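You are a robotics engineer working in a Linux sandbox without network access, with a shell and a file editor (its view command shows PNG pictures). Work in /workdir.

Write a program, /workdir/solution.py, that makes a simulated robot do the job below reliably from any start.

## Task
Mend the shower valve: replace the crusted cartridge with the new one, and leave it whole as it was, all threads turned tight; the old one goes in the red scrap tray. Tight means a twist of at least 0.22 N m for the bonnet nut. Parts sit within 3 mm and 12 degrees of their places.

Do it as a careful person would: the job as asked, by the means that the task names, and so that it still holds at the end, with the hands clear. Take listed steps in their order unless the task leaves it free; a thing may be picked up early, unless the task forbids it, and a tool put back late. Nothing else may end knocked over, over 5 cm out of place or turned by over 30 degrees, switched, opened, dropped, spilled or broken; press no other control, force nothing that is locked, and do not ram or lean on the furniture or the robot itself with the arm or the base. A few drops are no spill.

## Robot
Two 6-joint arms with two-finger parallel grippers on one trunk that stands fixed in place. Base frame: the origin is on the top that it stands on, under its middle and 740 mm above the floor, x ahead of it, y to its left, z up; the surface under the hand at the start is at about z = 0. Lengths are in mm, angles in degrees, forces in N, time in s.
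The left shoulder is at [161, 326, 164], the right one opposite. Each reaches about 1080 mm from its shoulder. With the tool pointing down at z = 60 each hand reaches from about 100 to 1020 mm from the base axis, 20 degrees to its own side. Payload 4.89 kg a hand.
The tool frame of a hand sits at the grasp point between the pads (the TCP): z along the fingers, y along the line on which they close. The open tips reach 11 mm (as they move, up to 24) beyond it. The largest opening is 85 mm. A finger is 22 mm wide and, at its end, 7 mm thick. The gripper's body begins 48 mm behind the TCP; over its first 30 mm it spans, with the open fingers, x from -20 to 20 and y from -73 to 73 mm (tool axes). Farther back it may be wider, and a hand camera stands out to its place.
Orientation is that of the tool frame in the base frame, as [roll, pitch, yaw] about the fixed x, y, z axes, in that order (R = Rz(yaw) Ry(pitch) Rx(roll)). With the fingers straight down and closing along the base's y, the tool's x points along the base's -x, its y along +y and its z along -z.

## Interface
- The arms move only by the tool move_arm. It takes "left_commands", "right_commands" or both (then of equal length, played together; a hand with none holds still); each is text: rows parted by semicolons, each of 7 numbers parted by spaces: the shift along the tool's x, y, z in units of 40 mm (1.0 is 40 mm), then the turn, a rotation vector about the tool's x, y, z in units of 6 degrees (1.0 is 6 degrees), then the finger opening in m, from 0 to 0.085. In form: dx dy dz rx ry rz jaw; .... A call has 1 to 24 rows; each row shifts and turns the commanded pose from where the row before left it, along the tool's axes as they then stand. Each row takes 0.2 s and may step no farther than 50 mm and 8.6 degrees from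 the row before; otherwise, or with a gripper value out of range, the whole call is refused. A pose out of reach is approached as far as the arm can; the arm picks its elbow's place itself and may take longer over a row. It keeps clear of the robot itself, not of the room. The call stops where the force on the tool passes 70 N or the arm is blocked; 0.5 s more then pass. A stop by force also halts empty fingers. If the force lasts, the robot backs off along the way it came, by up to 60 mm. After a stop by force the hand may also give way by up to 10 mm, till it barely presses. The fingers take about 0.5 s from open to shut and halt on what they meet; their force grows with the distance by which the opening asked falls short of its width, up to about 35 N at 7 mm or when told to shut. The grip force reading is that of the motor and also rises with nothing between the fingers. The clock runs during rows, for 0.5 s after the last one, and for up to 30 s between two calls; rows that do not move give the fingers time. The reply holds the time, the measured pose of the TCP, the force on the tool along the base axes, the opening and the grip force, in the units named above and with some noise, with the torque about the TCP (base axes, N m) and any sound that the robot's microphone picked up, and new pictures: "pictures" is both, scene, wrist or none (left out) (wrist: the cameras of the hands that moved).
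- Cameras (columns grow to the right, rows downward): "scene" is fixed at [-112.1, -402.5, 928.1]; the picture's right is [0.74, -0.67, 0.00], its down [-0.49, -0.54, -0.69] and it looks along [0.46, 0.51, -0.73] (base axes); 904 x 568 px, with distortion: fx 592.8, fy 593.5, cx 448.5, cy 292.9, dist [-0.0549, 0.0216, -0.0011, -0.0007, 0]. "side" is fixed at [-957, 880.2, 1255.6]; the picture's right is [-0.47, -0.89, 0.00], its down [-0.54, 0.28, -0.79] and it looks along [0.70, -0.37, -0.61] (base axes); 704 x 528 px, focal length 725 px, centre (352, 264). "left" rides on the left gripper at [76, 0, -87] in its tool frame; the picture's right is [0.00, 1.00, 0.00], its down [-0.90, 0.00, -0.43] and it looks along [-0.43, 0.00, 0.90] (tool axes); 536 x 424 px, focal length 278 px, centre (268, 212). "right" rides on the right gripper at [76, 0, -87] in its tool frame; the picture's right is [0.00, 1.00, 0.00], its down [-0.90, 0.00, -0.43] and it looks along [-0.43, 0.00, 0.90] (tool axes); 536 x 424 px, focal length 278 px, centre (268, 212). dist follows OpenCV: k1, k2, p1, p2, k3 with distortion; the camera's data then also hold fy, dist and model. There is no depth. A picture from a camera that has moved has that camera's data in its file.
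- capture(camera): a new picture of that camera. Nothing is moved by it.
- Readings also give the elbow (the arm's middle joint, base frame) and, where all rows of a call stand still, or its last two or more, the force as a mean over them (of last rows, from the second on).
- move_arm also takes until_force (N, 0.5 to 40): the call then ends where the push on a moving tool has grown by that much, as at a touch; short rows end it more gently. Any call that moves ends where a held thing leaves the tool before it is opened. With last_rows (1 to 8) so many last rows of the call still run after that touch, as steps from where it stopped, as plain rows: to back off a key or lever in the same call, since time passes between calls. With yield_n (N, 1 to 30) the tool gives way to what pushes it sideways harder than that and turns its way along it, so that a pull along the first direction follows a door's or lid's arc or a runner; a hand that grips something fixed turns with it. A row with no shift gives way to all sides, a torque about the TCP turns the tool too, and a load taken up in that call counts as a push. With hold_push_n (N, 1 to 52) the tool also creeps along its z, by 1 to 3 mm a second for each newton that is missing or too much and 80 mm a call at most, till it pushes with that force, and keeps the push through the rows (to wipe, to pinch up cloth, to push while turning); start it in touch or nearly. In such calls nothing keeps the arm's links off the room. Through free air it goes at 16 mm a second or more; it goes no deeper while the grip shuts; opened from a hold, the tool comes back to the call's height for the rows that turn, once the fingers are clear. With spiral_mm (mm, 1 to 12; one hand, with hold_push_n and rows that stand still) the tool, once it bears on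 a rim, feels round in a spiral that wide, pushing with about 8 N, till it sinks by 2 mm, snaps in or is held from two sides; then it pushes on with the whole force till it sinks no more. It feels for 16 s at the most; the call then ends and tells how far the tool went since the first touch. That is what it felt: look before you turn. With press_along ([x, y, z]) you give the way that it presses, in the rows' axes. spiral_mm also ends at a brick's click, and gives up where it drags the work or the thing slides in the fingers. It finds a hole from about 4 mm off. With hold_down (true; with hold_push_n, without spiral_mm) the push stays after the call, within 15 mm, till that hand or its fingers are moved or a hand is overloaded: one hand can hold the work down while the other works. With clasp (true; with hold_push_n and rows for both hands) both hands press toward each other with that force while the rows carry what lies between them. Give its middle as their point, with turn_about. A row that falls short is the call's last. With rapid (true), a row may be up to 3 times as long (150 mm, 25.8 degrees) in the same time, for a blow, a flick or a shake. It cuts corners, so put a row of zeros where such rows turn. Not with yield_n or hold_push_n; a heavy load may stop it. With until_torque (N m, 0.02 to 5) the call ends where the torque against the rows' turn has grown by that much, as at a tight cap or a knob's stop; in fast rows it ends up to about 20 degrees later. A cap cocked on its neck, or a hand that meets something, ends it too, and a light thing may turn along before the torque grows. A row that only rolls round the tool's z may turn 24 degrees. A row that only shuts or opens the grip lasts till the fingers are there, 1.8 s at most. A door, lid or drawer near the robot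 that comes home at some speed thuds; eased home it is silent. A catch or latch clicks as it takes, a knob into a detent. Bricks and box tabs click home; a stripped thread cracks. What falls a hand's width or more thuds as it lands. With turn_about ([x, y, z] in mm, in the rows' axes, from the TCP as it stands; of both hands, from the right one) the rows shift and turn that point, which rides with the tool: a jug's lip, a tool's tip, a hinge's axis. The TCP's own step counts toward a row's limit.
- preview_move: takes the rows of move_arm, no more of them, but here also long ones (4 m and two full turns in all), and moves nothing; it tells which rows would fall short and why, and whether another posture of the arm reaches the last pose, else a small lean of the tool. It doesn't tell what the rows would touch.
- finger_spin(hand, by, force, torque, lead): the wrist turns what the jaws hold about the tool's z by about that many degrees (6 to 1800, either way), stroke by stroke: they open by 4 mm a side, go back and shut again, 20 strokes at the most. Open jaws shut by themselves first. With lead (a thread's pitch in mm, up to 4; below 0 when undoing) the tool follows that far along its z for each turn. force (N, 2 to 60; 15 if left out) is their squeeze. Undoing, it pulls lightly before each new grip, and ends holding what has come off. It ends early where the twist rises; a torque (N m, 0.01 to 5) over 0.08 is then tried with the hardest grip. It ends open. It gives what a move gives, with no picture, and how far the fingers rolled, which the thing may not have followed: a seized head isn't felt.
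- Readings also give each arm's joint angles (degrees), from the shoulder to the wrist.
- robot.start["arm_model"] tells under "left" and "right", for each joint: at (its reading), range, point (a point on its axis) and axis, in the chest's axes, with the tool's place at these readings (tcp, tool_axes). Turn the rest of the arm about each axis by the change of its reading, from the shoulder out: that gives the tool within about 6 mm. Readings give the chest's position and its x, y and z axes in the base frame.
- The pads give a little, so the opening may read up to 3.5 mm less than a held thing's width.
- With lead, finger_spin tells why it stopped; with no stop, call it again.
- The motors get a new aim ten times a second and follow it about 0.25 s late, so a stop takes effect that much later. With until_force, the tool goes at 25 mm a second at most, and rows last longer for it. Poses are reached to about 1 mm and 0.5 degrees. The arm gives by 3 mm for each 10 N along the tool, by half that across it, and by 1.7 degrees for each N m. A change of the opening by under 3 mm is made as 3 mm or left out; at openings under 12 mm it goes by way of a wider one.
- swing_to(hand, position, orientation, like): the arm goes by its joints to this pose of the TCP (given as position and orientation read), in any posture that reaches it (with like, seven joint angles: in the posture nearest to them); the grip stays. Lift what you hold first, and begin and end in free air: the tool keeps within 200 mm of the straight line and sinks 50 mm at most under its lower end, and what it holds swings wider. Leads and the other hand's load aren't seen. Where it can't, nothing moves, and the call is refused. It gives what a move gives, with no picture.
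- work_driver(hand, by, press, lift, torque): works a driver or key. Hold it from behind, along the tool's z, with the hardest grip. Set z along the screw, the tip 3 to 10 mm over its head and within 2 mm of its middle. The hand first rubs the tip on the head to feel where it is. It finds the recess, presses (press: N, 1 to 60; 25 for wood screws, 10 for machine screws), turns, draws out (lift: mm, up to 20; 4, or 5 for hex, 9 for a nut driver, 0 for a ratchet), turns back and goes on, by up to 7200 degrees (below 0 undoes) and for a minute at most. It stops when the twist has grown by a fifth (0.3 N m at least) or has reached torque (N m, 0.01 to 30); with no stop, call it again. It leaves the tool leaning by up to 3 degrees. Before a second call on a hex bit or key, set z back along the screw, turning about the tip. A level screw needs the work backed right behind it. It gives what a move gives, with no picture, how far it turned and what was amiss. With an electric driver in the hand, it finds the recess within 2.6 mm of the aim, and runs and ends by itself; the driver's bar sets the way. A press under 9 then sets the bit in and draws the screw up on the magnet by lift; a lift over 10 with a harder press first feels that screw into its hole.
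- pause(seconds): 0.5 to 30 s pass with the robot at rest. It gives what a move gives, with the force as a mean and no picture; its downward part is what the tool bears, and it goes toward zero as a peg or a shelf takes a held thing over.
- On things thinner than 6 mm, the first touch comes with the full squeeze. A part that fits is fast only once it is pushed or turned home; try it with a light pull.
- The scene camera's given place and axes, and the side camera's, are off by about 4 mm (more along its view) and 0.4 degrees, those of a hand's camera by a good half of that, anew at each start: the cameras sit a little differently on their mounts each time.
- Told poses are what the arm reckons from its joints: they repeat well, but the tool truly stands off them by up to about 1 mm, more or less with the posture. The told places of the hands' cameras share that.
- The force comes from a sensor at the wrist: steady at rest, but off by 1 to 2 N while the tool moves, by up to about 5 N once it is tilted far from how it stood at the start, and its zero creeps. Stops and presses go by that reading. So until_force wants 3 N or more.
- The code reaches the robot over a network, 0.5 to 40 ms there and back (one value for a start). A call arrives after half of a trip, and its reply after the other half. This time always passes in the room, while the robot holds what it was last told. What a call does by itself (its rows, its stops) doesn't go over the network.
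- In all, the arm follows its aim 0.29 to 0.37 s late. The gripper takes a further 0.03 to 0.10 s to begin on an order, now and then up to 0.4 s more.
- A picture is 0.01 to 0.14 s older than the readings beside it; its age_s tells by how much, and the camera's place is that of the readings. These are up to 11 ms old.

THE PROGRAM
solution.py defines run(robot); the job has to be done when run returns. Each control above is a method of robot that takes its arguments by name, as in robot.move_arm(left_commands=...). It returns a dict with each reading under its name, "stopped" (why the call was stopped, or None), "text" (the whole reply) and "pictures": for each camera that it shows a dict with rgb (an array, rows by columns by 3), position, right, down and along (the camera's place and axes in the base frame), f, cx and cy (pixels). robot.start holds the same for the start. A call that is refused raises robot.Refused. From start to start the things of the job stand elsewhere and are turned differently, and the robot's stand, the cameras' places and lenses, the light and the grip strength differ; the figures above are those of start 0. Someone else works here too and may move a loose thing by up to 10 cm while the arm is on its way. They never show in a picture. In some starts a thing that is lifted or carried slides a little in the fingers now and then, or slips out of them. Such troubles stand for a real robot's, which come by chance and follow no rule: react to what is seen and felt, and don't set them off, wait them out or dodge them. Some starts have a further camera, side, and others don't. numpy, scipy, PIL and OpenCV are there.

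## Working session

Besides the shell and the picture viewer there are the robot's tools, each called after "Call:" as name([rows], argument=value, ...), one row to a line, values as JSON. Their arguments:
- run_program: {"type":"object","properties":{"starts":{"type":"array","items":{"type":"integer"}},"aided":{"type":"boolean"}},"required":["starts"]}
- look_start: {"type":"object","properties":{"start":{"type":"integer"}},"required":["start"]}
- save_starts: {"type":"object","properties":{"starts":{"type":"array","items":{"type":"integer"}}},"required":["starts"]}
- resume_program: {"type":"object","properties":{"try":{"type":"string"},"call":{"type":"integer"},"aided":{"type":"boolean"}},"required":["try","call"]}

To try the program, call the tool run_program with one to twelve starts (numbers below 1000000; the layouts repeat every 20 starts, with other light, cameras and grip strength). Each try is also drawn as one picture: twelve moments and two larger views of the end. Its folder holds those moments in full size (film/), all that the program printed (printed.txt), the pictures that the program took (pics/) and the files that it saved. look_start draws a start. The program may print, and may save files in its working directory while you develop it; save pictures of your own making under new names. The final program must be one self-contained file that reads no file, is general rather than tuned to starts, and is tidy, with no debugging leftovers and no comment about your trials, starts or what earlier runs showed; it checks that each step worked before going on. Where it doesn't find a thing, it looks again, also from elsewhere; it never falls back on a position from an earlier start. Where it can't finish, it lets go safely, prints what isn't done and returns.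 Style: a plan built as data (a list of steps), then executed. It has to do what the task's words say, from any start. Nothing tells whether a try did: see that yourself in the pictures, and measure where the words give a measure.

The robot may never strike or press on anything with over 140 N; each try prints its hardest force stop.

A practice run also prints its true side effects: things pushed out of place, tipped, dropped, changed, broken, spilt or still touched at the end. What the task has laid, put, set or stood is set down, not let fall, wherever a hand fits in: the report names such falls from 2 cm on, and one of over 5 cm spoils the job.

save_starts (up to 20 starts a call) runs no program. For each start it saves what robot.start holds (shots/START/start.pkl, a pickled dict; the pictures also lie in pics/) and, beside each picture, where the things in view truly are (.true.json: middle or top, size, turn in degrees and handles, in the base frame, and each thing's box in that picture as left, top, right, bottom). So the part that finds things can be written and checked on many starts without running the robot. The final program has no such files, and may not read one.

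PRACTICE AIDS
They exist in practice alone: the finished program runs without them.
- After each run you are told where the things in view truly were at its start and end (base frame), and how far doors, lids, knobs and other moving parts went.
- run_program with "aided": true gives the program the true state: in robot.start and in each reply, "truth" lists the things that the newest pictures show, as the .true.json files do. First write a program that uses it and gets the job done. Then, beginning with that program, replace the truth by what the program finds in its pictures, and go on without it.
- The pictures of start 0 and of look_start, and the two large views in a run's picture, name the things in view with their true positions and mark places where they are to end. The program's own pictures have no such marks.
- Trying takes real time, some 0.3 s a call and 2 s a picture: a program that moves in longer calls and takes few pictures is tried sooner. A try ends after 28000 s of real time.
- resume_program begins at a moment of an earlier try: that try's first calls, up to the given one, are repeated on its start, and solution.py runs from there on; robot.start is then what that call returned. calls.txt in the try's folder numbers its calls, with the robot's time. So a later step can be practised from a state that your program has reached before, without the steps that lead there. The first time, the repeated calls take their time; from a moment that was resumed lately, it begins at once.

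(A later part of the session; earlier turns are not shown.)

View /workdir/dev/scenes0.png

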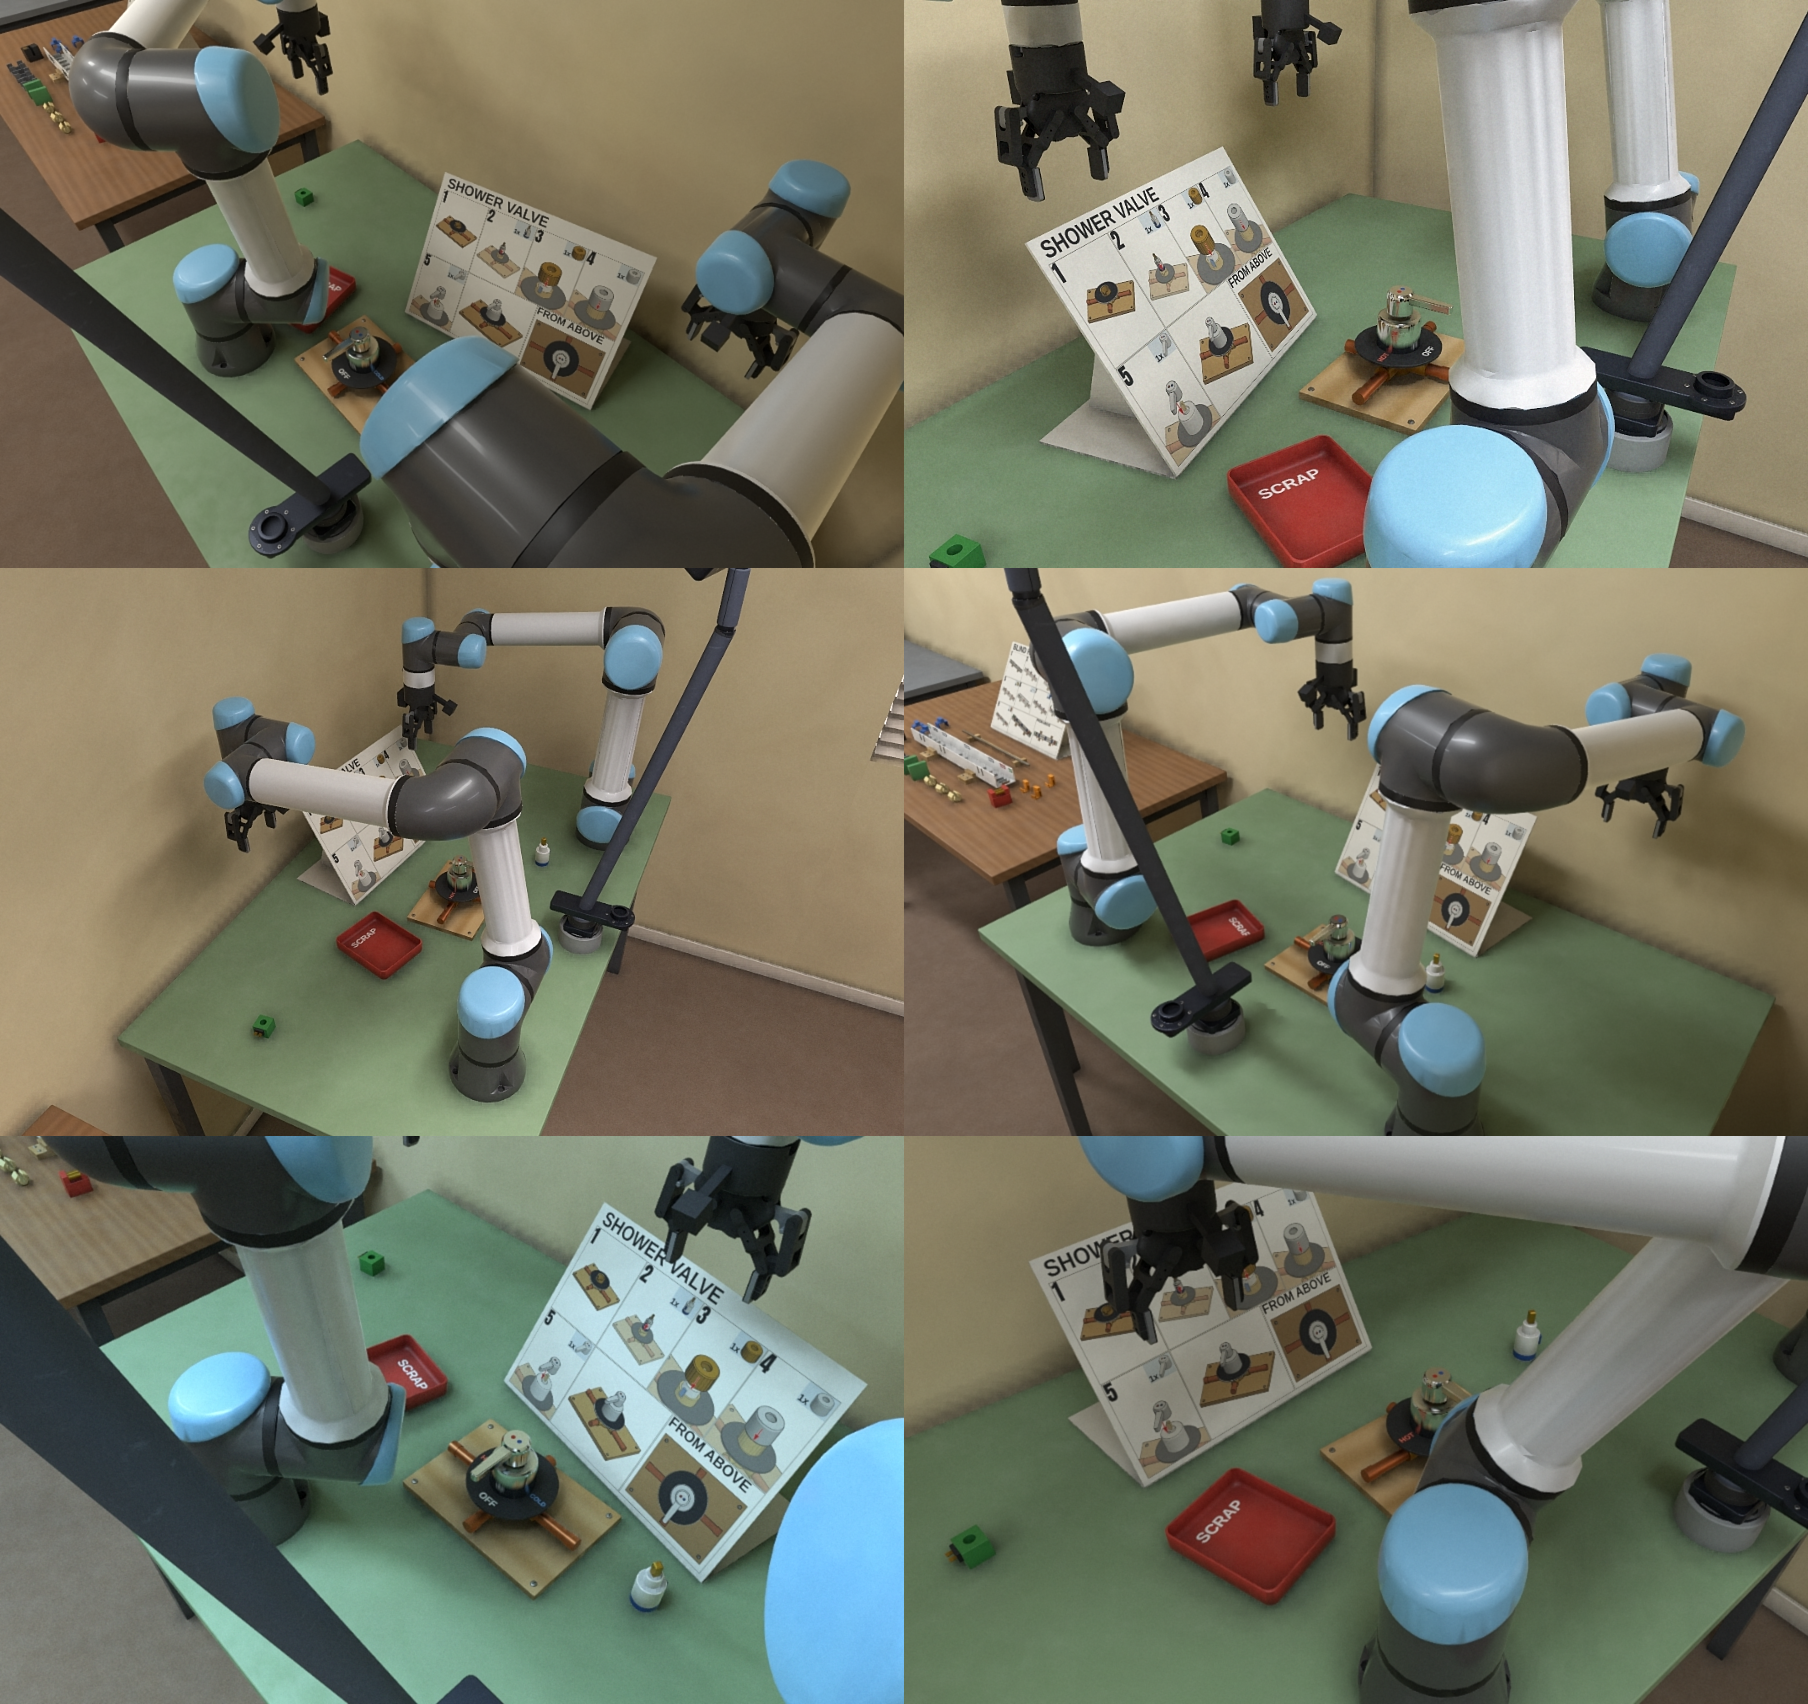

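```bash
cd /workdir && python3 -c "
from PIL import Image
im=Image.open('shots/4/pics/000_scene.png').crop((380,50,880,500)).resize((1500,1350),Image.LANCZOS); im.save('dev/a.png')
"
```

```text
(no output)
```

View /workdir/dev/a.png

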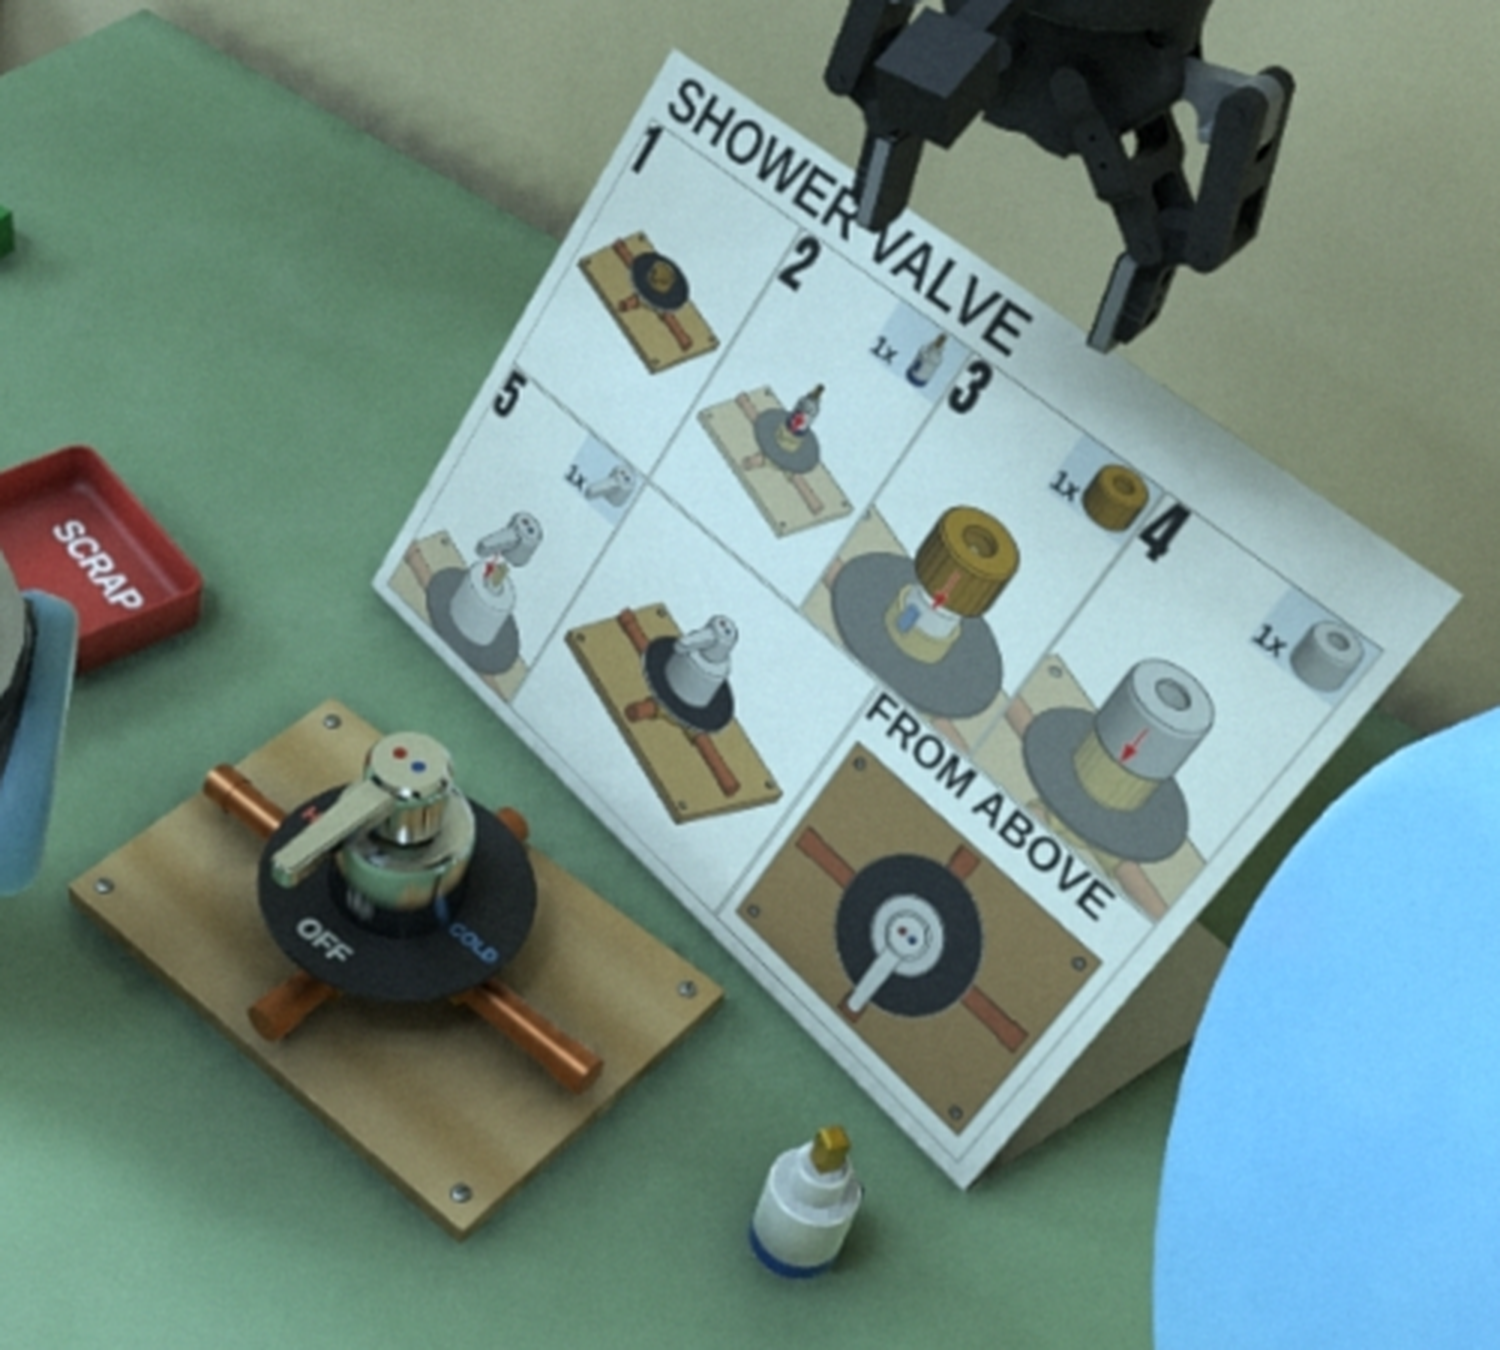

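```bash
cd /workdir && cat > dev/base.py <<'EOF'
import json
import numpy as np
import cv2
from scipy.spatial.transform import Rotation as Rot

def down(yaw, tilt=0.0):
    """Fingers down; at yaw 0 the camera is on the robot's side and the jaws close along y."""
    return (Rot.from_euler('z', yaw, degrees=True) * Rot.from_euler('y', -tilt, degrees=True)
            * Rot.from_euler('xyz', [180, 0, 180], degrees=True))

class Hand:
    def __init__(s, robot, side):
        s.robot, s.side = robot, side
        s.take(robot.start)
        s.jaw = s.width if s.width < 84 else 85
    def take(s, r):
        s.r = r
        s.p = np.array(r[s.side + '_position'], float)
        s.R = Rot.from_euler('xyz', r[s.side + '_orientation'], degrees=True)
        s.f = np.array(r[s.side + '_ft_force'], float)
        s.tq = np.array(r[s.side + '_torque'], float)
        s.width = r[s.side + '_gripper_width']
        return r
    def rows(s, rows, **kw):
        txt = ';'.join(' '.join('%.5f' % v for v in r) for r in rows)
        return s.take(s.robot.move_arm(**{s.side + '_commands': txt}, **kw))
    def plan(s, p, R, step=40, turn=8):
        p0, R0 = s.p, s.R
        w = (R0.inv() * R).as_rotvec()
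        n = int(max(1, np.ceil(np.linalg.norm(p - p0) / step), np.ceil(np.degrees(np.linalg.norm(w)) / turn)))
        out = []
        for i in range(n):
            Ri = R0 * Rot.from_rotvec(w * i / n)
            out.append([*(Ri.inv().apply(p - p0) / n / 40), *(np.degrees(w) / n / 6), s.jaw / 1000])
        return out
    def go(s, p, R=None, jaw=None, step=40, **kw):
        if jaw is not None: s.jaw = jaw
        rows = s.plan(np.array(p, float), s.R if R is None else R, step)
        for i in range(0, len(rows), 24):
            r = s.rows(rows[i:i + 24], **kw)
            if r['stopped']: break
        return r
    def grip(s, jaw, **kw):
        s.jaw = jaw
        return s.rows([[0, 0, 0, 0, 0, 0, jaw / 1000]], **kw)
    def show(s, tag=''):
        r = s.r
        print(tag, 't=%.1f' % r['time'], s.p, r[s.side + '_orientation'], 'F', s.f, 'T', s.tq, 'w', s.width, r[s.side + '_gripper_force'], 'stop:', r['stopped'])
    def look(s):
        return s.robot.capture(camera=s.side)
EOF
cat dev/base.py > solution.py && cat >> solution.py <<'EOF'

def run(robot):
    print(robot.start.get('truth'))
    L, R = Hand(robot, 'left'), Hand(robot, 'right')
    V = np.array([310., 190, 0])
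    R.go([467, -150, 360]); R.show('R')
    print(R.r['text'])
    L.go([330, 400, 330], down(0)); L.show()
    r = L.go([300, 190, 300], down(0), pictures='wrist'); L.show()
    print(r['text']); print(r.get('truth'))
    L.go([310, 190, 160], down(0), pictures='wrist'); L.show()
    L.go([310, 190, 160], down(-90), pictures='wrist'); L.show()
    L.go([310, 190, 160], down(0)); L.show()
    L.go([310, 190, 160], down(90), pictures='wrist'); L.show()
    L.go([310, 190, 250], down(0)); L.show()
    L.go([370, 240, 230], down(-11, 35), pictures='wrist'); L.show()
    L.go([370, 100, 200], down(-11, 35), pictures='wrist'); L.show()
    L.go([330, 400, 330], down(0)); L.show()
    R.go([324, -23, 300], down(0), pictures='wrist'); R.show()
    R.go([324, -23, 110], down(0), pictures='wrist'); R.show()
    R.go([324, -23, 110], down(90), pictures='wrist'); R.show()
    R.go([324, -23, 110], down(0)); R.show()
    R.go([324, -23, 110], down(-90), pictures='wrist'); R.show()
    r = R.look(); print(r.keys(), r['text'])
EOF
```

```text
(no output)
```

Call:
run_program(starts=[4], aided=true)

```text
start 4: the program ran to its end; ended at 38 s after 17 calls; force stops 0; side effects: none; picture: runs/002_start4/film.png
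truly, at the start (base frame, mm): new cartridge middle [324.0, -23.0, 41.0], turned 62.0 degrees; lever handle middle [282.0, 190.0, 113.0], turned -90.0 degrees; trim sleeve middle [310.0, 190.0, 72.0], turned -90.0 degrees; red scrap tray top [329.0, 474.0, 4.0], turned -103.0 degrees; leaflet middle [525.0, 131.0, 133.0], turned -101.0 degrees; green coil middle [510.0, 730.0, 14.0], turned -173.0 degrees; scrap tray middle [329.0, 474.0, 15.0], turned -103.0 degrees
truly, at the end (base frame, mm): new cartridge middle [324.0, -23.0, 41.0], turned 62.0 degrees; lever handle middle [282.0, 190.0, 113.0], turned -90.0 degrees; trim sleeve middle [310.0, 190.0, 72.0], turned -90.0 degrees; red scrap tray top [329.0, 474.0, 4.0], turned -103.0 degrees; leaflet middle [525.0, 131.0, 133.0], turned -101.0 degrees; scrap tray middle [329.0, 474.0, 15.0], turned -103.0 degrees
ht_elbow: [37.0, -419.9, 588.1]
left joints allow a turn about the tool's z of: [190.0, -150.0]
chest position: [-0.0, 0.1, 164.1]
chest axes: [[1.0, -0.0001, 0.0], [0.0001, 1.0, 0.0], [0.0, 0.0, 1.0]]
[{'name': 'new cartridge', 'centre': [324.0, -23.0, 41.0], 'size': [35.0, 39.0, 82.0], 'yaw': 62.0, 'tilt': 0, 'foot_top_z': [0.0, 82.0]}, {'name': 'lever handle', 'centre': [282.0, 190.0, 113.0], 'size': [36.0, 92.0, 32.0], 'yaw': -90.0, 'tilt': 2, 'foot_top_z': [96.0, 131.0]}, {'name': 'trim sleeve', 'centre': [310.0, 190.0, 72.0], 'size': [60.0, 60.0, 44.0], 'yaw': -90.0, 'tilt': 0, 'foot_top_z': [50.0, 94.0]}, {'name': 'red scrap tray', 'top': [329.0, 474.0, 4.0], 'size': [116.0, 146.0], 'yaw': -103.0}, {'name': 'leaflet', 'centre': [525.0, 131.0, 133.0], 'size': [420.0, 193.0, 265.0], 'yaw': -101.0, 'tilt': 0, 'foot_top_z': [0.0, 265.0]}, {'name': 'scrap tray', 'centre': [329.0, 474.0, 15.0],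 'size': [130.0, 160.0, 30.0], 'yaw': -103.0, 'tilt': 0, 'foot_top_z': [0.0, 30.0]}]
 t=7.1 [310.3 189.7 160.4] [-179.9, -0.2, 180.0] F [-0.2  0.4  0.3] T [-0.06 -0.04  0.04] w 85.1 0.0 stop: None
 t=10.2 [310.6 190.2 160. ] [179.8, 0.1, 89.9] F [-0.6 -0.1  0.2] T [-0.01 -0.12  0.02] w 85.1 0.1 stop: None
 t=13.2 [310.1 189.7 160.5] [-180.0, 0.1, -179.9] F [ 0.  -0.4  0.4] T [ 0.04 -0.02  0.01] w 85.1 0.1 stop: None
 t=16.2 [310.3 189.7 160.2] [179.9, 0.1, -89.8] F [-0.3  0.2  0.2] T [-0.04 -0.05  0.02] w 85.1 0.1 stop: None
 t=19.3 [309.6 189.8 250.5] [179.9, -0.2, 179.9] F [-0.4  0.1  0. ] T [-0.02 -0.06  0.03] w 85.1 0.1 stop: None
 t=20.9 [370.3 239.3 229.7] [-179.9, 35.0, 169.0] F [-0.8  1.2  0.6] T [-0.1  -0.1  -0.07] w 85.1 0.1 stop: None
 t=22.5 [369.9 100.1 200.5] [180.0, 35.1, 169.0] F [-0.7  1.7  0.9] T [-0.15 -0.04 -0.08] w 85.1 0.0 stop: None
 t=24.9 [330.5 400.3 329.9] [-179.8, 0.1, 179.8] F [-0.1 -0.3  0.2] T [ 0.05 -0.05  0.04] w 85.1 0.1 stop: None
 t=26.8 [324.2 -22.9 300.1] [-179.8, 0.2, 180.0] F [0.2 0.  0. ] T [-0.02  0.04  0.01] w 85.1 0.2 stop: None
 t=28.4 [323.  -23.3 110.2] [-179.8, -0.2, 180.0] F [ 0.3 -0.1  0.1] T [0.02 0.05 0.02] w 85.1 0.0 stop: None
 t=31.4 [324.1 -23.  110.3] [179.8, 0.1, -89.8] F [0.2 0.1 0.1] T [-0.02  0.07  0.  ] w 85.1 0.1 stop: None
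 t=34.5 [324.  -22.9 110. ] [179.8, 0.2, 179.8] F [ 0.4 -0.1 -0.1] T [0.02 0.06 0.  ] w 85.1 0.1 stop: None
 t=37.5 [324.6 -23.2 109.9] [179.8, 0.2, 89.9] F [ 0.3 -0.3  0. ] T [ 0.02  0.05 -0.01] w 85.1 0.2 stop: None
dict_keys(['stopped', 'text', 'taken', 'truth', 'pictures']) taken
```

```bash
cd /workdir && ls runs/002_start4 runs/002_start4/pics; cat runs/002_start4/calls.txt | cut -c1-200; head -c 3500 runs/002_start4/printed.txt
cat > dev/mont.py <<'EOF'
import sys
from PIL import Image, ImageDraw
def mont(files, out, cols=3, scale=1.0, crop=None):
    ims=[Image.open(f).convert('RGB') for f in files]
    if crop: ims=[i.crop(crop) for i in ims]
    w,h=int(max(i.size[0] for i in ims)*scale),int(max(i.size[1] for i in ims)*scale)
    W=Image.new('RGB',(w*min(cols,len(ims)),h*((len(ims)+cols-1)//cols)))
    for k,(i,f) in enumerate(zip(ims,files)):
        i=i.resize((int(i.size[0]*scale),int(i.size[1]*scale)),Image.LANCZOS)
        ImageDraw.Draw(i).text((3,3),f.replace('runs/','').replace('/pics',''),fill=(255,255,0))
        W.paste(i,((k%cols)*w,(k//cols)*h))
    W.save(out)
if __name__=='__main__':
    import argparse
    a=argparse.ArgumentParser(); a.add_argument('f',nargs='+'); a.add_argument('-c',type=int,default=3); a.add_argument('-s',type=float,default=1); a.add_argument('-x',type=int,nargs=4); a.add_argument('-o',default='dev/a.png')
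    a=a.parse_args(); mont(a.f,a.o,a.c,a.s,a.x)
EOF
python3 dev/mont.py $(ls runs/002_start4/pics/*.png | grep -v 000_) -c 3
```

```text
runs/002_start4:
calls.txt
film
film.png
pics
printed.txt
solution.py

runs/002_start4/pics:
000_left.json
000_left.png
000_right.json
000_right.png
000_scene.json
000_scene.png
000_side.json
000_side.png
003_left.json
003_left.png
005_left.json
005_left.png
006_left.json
006_left.png
009_left.json
009_left.png
012_left.json
012_left.png
013_left.json
013_left.png
016_right.json
016_right.png
017_right.json
017_right.png
018_right.json
018_right.png
021_right.json
021_right.png
023_right.json
023_right.png
1 1.9 s move_arm
2 3.7 s move_arm
3 5.7 s move_arm
4 7.1 s move_arm
5 10.2 s move_arm
6 13.2 s move_arm
7 16.2 s move_arm
8 19.3 s move_arm
9 20.9 s move_arm
10 22.5 s move_arm
11 24.9 s move_arm
12 26.8 s move_arm
13 28.4 s move_arm
14 31.4 s move_arm
15 34.5 s move_arm
16 37.5 s move_arm
17 37.5 s capture
[{'name': 'new cartridge', 'centre': [324.0, -23.0, 41.0], 'size': [35.0, 39.0, 82.0], 'yaw': 62.0, 'tilt': 0, 'foot_top_z': [0.0, 82.0]}, {'name': 'lever handle', 'centre': [282.0, 190.0, 113.0], 'size': [36.0, 92.0, 32.0], 'yaw': -90.0, 'tilt': 2, 'foot_top_z': [96.0, 131.0]}, {'name': 'trim sleeve', 'centre': [310.0, 190.0, 72.0], 'size': [60.0, 60.0, 44.0], 'yaw': -90.0, 'tilt': 0, 'foot_top_z': [50.0, 94.0]}, {'name': 'red scrap tray', 'top': [329.0, 474.0, 4.0], 'size': [116.0, 146.0], 'yaw': -103.0}, {'name': 'leaflet', 'centre': [525.0, 131.0, 133.0], 'size': [420.0, 193.0, 265.0], 'yaw': -101.0, 'tilt': 0, 'foot_top_z': [0.0, 265.0]}, {'name': 'green coil', 'centre': [510.0, 730.0, 14.0], 'size': [32.0, 45.0, 28.0], 'yaw': -173.0, 'tilt': 0, 'foot_top_z': [0.0, 28.0]}, {'name': 'scrap tray', 'centre': [329.0, 474.0, 15.0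], 'size': [130.0, 160.0, 30.0], 'yaw': -103.0, 'tilt': 0, 'foot_top_z': [0.0, 30.0]}]
R t=1.9 [ 467. -150.  360.] [179.8, 0.1, -180.0] F [0.2 0.2 0.1] T [-0.05  0.04 -0.01] w 85.1 0.1 stop: None
time: 1.9
left_position: [454.8, 582.7, 337.0]
left_orientation: [180.0, 0.0, 180.0]
left_ft_force: [0.0, -0.1, -0.1]
left_torque: [0.01, 0.0, 0.01]
left_gripper_width: 85.1
left_gripper_force: 0.0
left_joint angles: [-40.7, -11.8, 0.0, 101.9, 90.2, 90.0, -40.7]
left_elbow: [-1.0, 358.3, 579.9]
right_position: [467.0, -150.0, 360.0]
right_orientation: [179.8, 0.1, -180.0]
right_ft_force: [0.2, 0.2, 0.1]
right_torque: [-0.05, 0.04, -0.01]
right_gripper_width: 85.1
right_gripper_force: 0.1
right_joint angles: [17.5, -3.1, 0.0, 91.1, 88.2, 89.8, 17.5]
right_elbow: [36.0, -420.1, 588.1]
right joints allow a turn about the tool's z of: [150.0, -190.0]
chest position: [-0.0, 0.1, 164.1]
chest axes: [[1.0, -0.0001, 0.0], [0.0001, 1.0, 0.0], [0.0, 0.0, 1.0]]
 t=3.7 [329.6 399.8 329.7] [179.8, 0.1, -180.0] F [ 0.   0.5 -0.5] T [-0.05 -0.03  0.01] w 85.1 0.1 stop: None
 t=5.7 [299.9 189.6 300.2] [180.0, -0.1, 180.0] F [-0.4  0.5  0.3] T [-0.06 -0.09  0.02] w 85.1 0.0 stop: None
time: 5.7
left_position: [299.9, 189.6, 300.2]
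left_orientation: [180.0, -0.1, 180.0]
left_ft_force: [-0.4, 0.5, 0.3]
left_torque: [-0.06, -0.09, 0.02]
left_gripper_width: 85.1
left_gripper_force: 0.0
left_joint angles: [20.1, -26.2, 0.0, 116.6, 90.4, 90.0, 20.1]
left_elbow: [-119.1, 478.1, 545.0]
right_position: [467.0, -149.9, 360.1]
right_orientation: [-180.0, 0.1, 180.0]
right_ft_force: [0.2, 0.3, -0.1]
right_torque: [-0.04, 0.04, -0.01]
right_gripper_width: 85.1
right_gripper_force: 0.1
right_joint angles: [17.7, -3.0, 0.0, 91.0, 88.1, 90.1, 17.7]
right_elbow: [37.0, -419.9, 588.1]
left joints allow a turn about the tool's z of: [190.0, -150.0]
chest position: [-0.0, 0.1, 164.1]
chest axes: [[1.0, -0.0001, 0.0], [0.0001, 1.0, 0.0], [0.0, 0.0, 1.0]]
[{'name': 'new cartridge', 'centre': [324.0, -23.0, 41.0], 'size': [35.0, 39.0, 82.0], 'yaw': 62.0, 'tilt': 0, 'foot_top_z': [0.0, 82.0]}, {'name': 'lever handle', 'centre': [282.0, 190.0, 113.0], 'size': [36.0, 92.0, 32.0], 'yaw': -90.0, 'tilt': 2, 'foot_top_z': [96.0, 131.0]}, {'name': 'trim sleeve', 'centre': [310.0, 190.0, 72.0], 'size': [60.0, 60.0, 44.0], 'yaw': -90.0, 'tilt': 0, 'foot_top_z': [50.0, 94.0]}, {'name': 'red scrap tray', 'top': [329.0, 474.0, 4.0], 'size': [116.0, 146.0], 'yaw': -103.0}, {'name': 'leaflet', 'centre': [525.0, 131.0, 133.0], 'size': [420.0, 193.0, 265.0], 'yaw': -101.0, 'tilt': 0, 'foot_top_z': [0.0, 265.0]}, {'name': 'scrap tray', 'centre': [329.0, 474.0, 15.0], 'size': [
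```

View /workdir/dev/a.png

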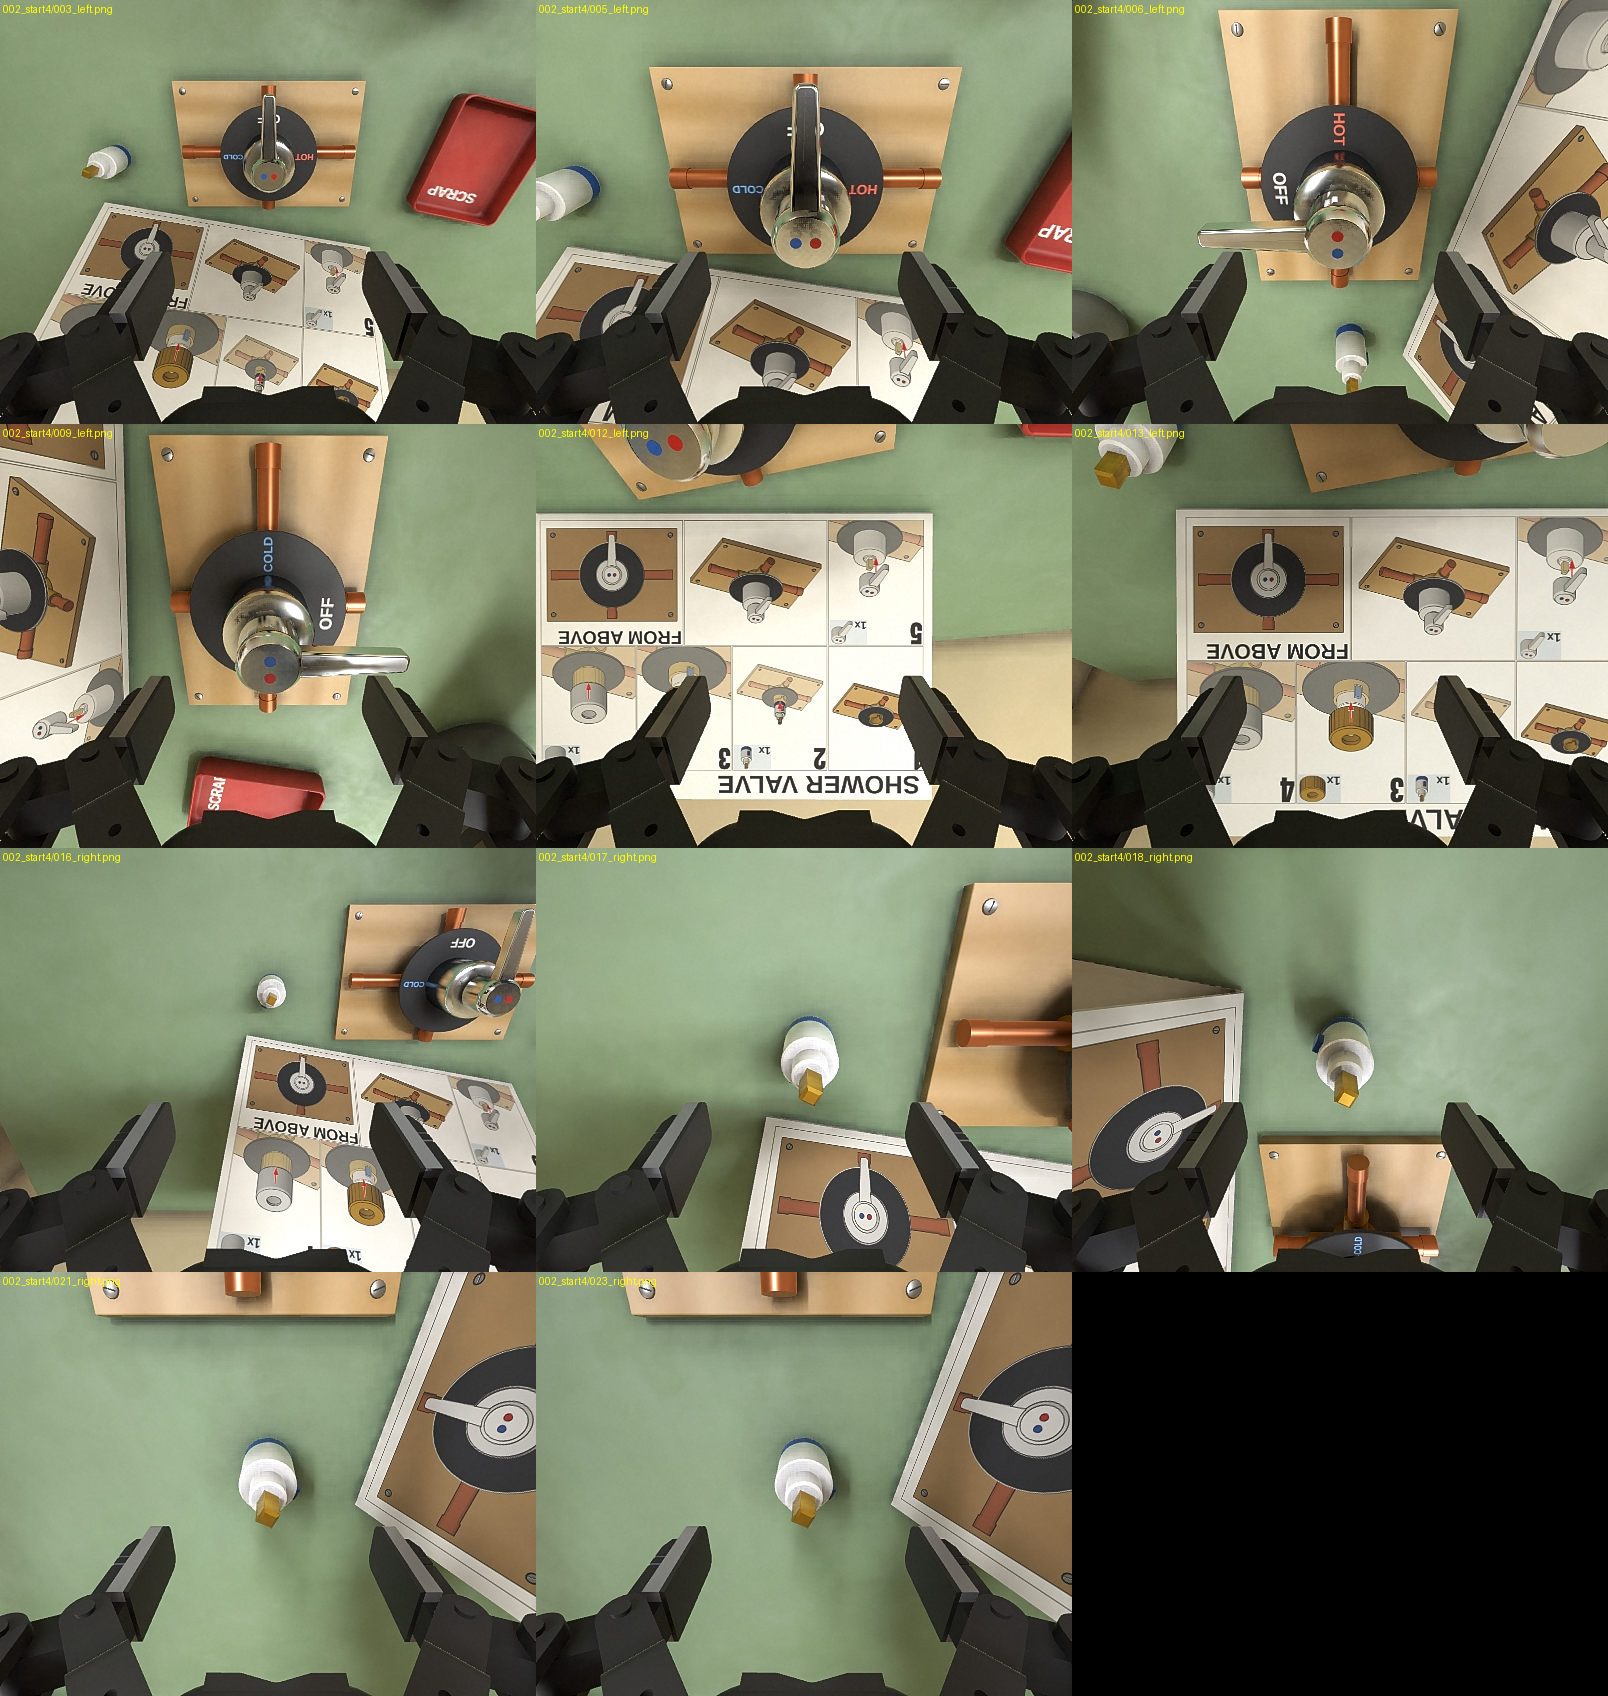

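```bash
cd /workdir && cat >> dev/base.py <<'EOF'

def truth(r, *names):
    for t in r.get('truth') or []:
        if not names or any(n in t['name'] for n in names):
            print('    TRUE', {k: v for k, v in t.items() if k != 'box'})
EOF
cat dev/base.py > solution.py && cat >> solution.py <<'EOF'

def run(robot):
    L, R = Hand(robot, 'left'), Hand(robot, 'right')
    R.go([467, -150, 360])
    L.go([330, 400, 330], down(0))
    L.go([310, 190, 200], down(0)); L.show()
    L.go([310, 190, 120], down(0), jaw=60, pictures='wrist'); L.show()
    L.grip(0, pictures='wrist'); L.show('grip'); truth(L.r, 'handle')
    for k in range(12):
        L.go([310, 190, 122 + 2 * k], down(0)); L.show('pull')
    L.go([310, 190, 190], down(0), pictures='both'); L.show('up'); truth(L.r)
    L.go([230, 380, 190], down(0)); L.show()
    L.go([200, 340, 60], down(0)); L.show()
    L.go([200, 340, 10], down(0), until_force=4, pictures='wrist'); L.show('touch'); truth(L.r, 'handle')
    L.grip(60, pictures='wrist'); L.show('open'); truth(L.r, 'handle')
    L.go([200, 340, 100], down(0), pictures='wrist'); truth(L.r, 'handle')
    L.go([250, 300, 200], down(0))
    L.go([310, 190, 140], down(0), jaw=85, pictures='wrist'); truth(L.r)
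    L.go([310, 190, 86], down(0), pictures='wrist'); L.show()
    L.grip(0, pictures='wrist'); L.show('grip'); truth(L.r, 'sleeve')
    for k in range(6):
        L.go([310, 190, 88 + 2 * k], down(0), until_force=25); L.show('pull')
        if L.r['stopped']: break
    print(L.r['text'])
    truth(L.look())
EOF
```

```text
(no output)
```

Call:
run_program(starts=[4], aided=true)

```text
start 4: the program ran to its end; ended at 36 s after 34 calls; force stops 0; side effects: shower sleeve is still touched; picture: runs/003_start4/film.png
truly, at the start (base frame, mm): new cartridge middle [324.0, -23.0, 41.0], turned 62.0 degrees; lever handle middle [282.0, 190.0, 113.0], turned -90.0 degrees; trim sleeve middle [310.0, 190.0, 72.0], turned -90.0 degrees; red scrap tray top [329.0, 474.0, 4.0], turned -103.0 degrees; leaflet middle [525.0, 131.0, 133.0], turned -101.0 degrees; green coil middle [510.0, 730.0, 14.0], turned -173.0 degrees; scrap tray middle [329.0, 474.0, 15.0], turned -103.0 degrees
truly, at the end (base frame, mm): new cartridge middle [324.0, -23.0, 41.0], turned 62.0 degrees; lever handle middle [268.0, 425.0, 41.0], turned -3.0 degrees; bonnet nut middle [310.0, 190.0, 71.0], turned -90.0 degrees; trim sleeve middle [309.0, 190.0, 83.0], turned -90.0 degrees; crusted cartridge middle [308.0, 190.0, 77.0], turned -90.0 degrees; red scrap tray top [333.0, 483.0, 4.0], turned -105.0 degrees; leaflet middle [525.0, 131.0, 133.0], turned -101.0 degrees; scrap tray middle [333.0, 483.0, 15.0], turned -105.0 degrees
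 59.6 44.7 stop: None
pull t=33.0 [310.6 189.8  89.8] [-179.8, 0.0, 180.0] F [ 0.8  0.8 -1. ] T [ 0.03 -0.1   0.01] w 59.6 44.6 stop: None
pull t=33.8 [310.  190.   91.5] [179.8, -0.1, -179.9] F [ 3.1  1.1 -1.7] T [ 0.   -0.12  0.03] w 59.6 44.5 stop: None
pull t=34.7 [310.  190.   94.2] [179.8, 0.0, -179.9] F [ 5.1  0.5 -2.8] T [ 0.01 -0.1   0.03] w 59.6 44.3 stop: None
pull t=35.5 [309.9 190.1  96.7] [-179.9, -0.1, -179.9] F [ 3.3  2.1 -2.2] T [-0.01 -0.16 -0.01] w 59.6 44.5 stop: None
pull t=36.3 [310.2 189.6  97.6] [-180.0, 0.1, 179.6] F [ 2.1  2.2 -1.8] T [ 0.06 -0.1   0.01] w 59.6 44.8 stop: None
time: 36.3
left_position: [310.2, 189.6, 97.6]
left_orientation: [-180.0, 0.1, 179.6]
left_ft_force: [2.1, 2.2, -1.8]
left_torque: [0.06, -0.1, 0.01]
left_gripper_width: 59.6
left_gripper_force: 44.8
left_joint angles: [19.4, -13.6, 0.0, 140.9, 127.4, 90.0, 19.0]
left_elbow: [-36.0, 446.8, 577.0]
right_position: [466.8, -149.5, 360.0]
right_orientation: [180.0, 0.1, 180.0]
right_ft_force: [0.3, 0.1, 0.0]
right_torque: [-0.02, 0.06, -0.01]
right_gripper_width: 85.1
right_gripper_force: 0.1
right_joint angles: [17.7, -3.0, 0.0, 91.0, 88.1, 90.1, 17.7]
right_elbow: [37.2, -420.0, 588.0]
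left joints allow a turn about the tool's z of: [190.0, -150.0]
chest position: [-0.0, 0.1, 164.1]
chest axes: [[1.0, 0.0, 0.0], [0.0, 1.0, 0.0], [0.0, 0.0, 1.0]]
    TRUE {'name': 'new cartridge', 'centre': [324.0, -23.0, 41.0], 'size': [35.0, 39.0, 82.0], 'yaw': 62.0, 'tilt': 0, 'foot_top_z': [0.0, 82.0]}
    TRUE {'name': 'lever handle', 'centre': [268.0, 425.0, 41.0], 'size': [36.0, 92.0, 32.0], 'yaw': -3.0, 'tilt': 136, 'foot_top_z': [-5.0, 86.0]}
    TRUE {'name': 'bonnet nut', 'centre': [310.0, 190.0, 71.0], 'size': [54.0, 54.0, 32.0], 'yaw': -90.0, 'tilt': 0, 'foot_top_z': [55.0, 87.0]}
    TRUE {'name': 'trim sleeve', 'centre': [309.0, 190.0, 83.0], 'size': [60.0, 60.0, 44.0], 'yaw': -90.0, 'tilt': 0, 'foot_top_z': [61.0, 106.0]}
    TRUE {'name': 'crusted cartridge', 'centre': [308.0, 190.0, 77.0], 'size': [35.0, 39.0, 82.0], 'yaw': -90.0, 'tilt': 0, 'foot_top_z': [36.0, 118.0]}
    TRUE {'name': 'red scrap tray', 'top': [333.0, 483.0, 4.0], 'size': [116.0, 146.0], 'yaw': -105.0}
    TRUE {'name': 'leaflet', 'centre': [525.0, 131.0, 133.0], 'size': [420.0, 193.0, 265.0], 'yaw': -101.0, 'tilt': 0, 'foot_top_z': [0.0, 265.0]}
    TRUE {'name': 'scrap tray', 'centre': [333.0, 483.0, 15.0], 'size': [130.0, 160.0, 30.0], 'yaw': -105.0, 'tilt': 0, 'foot_top_z': [0.0, 30.0]}
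```

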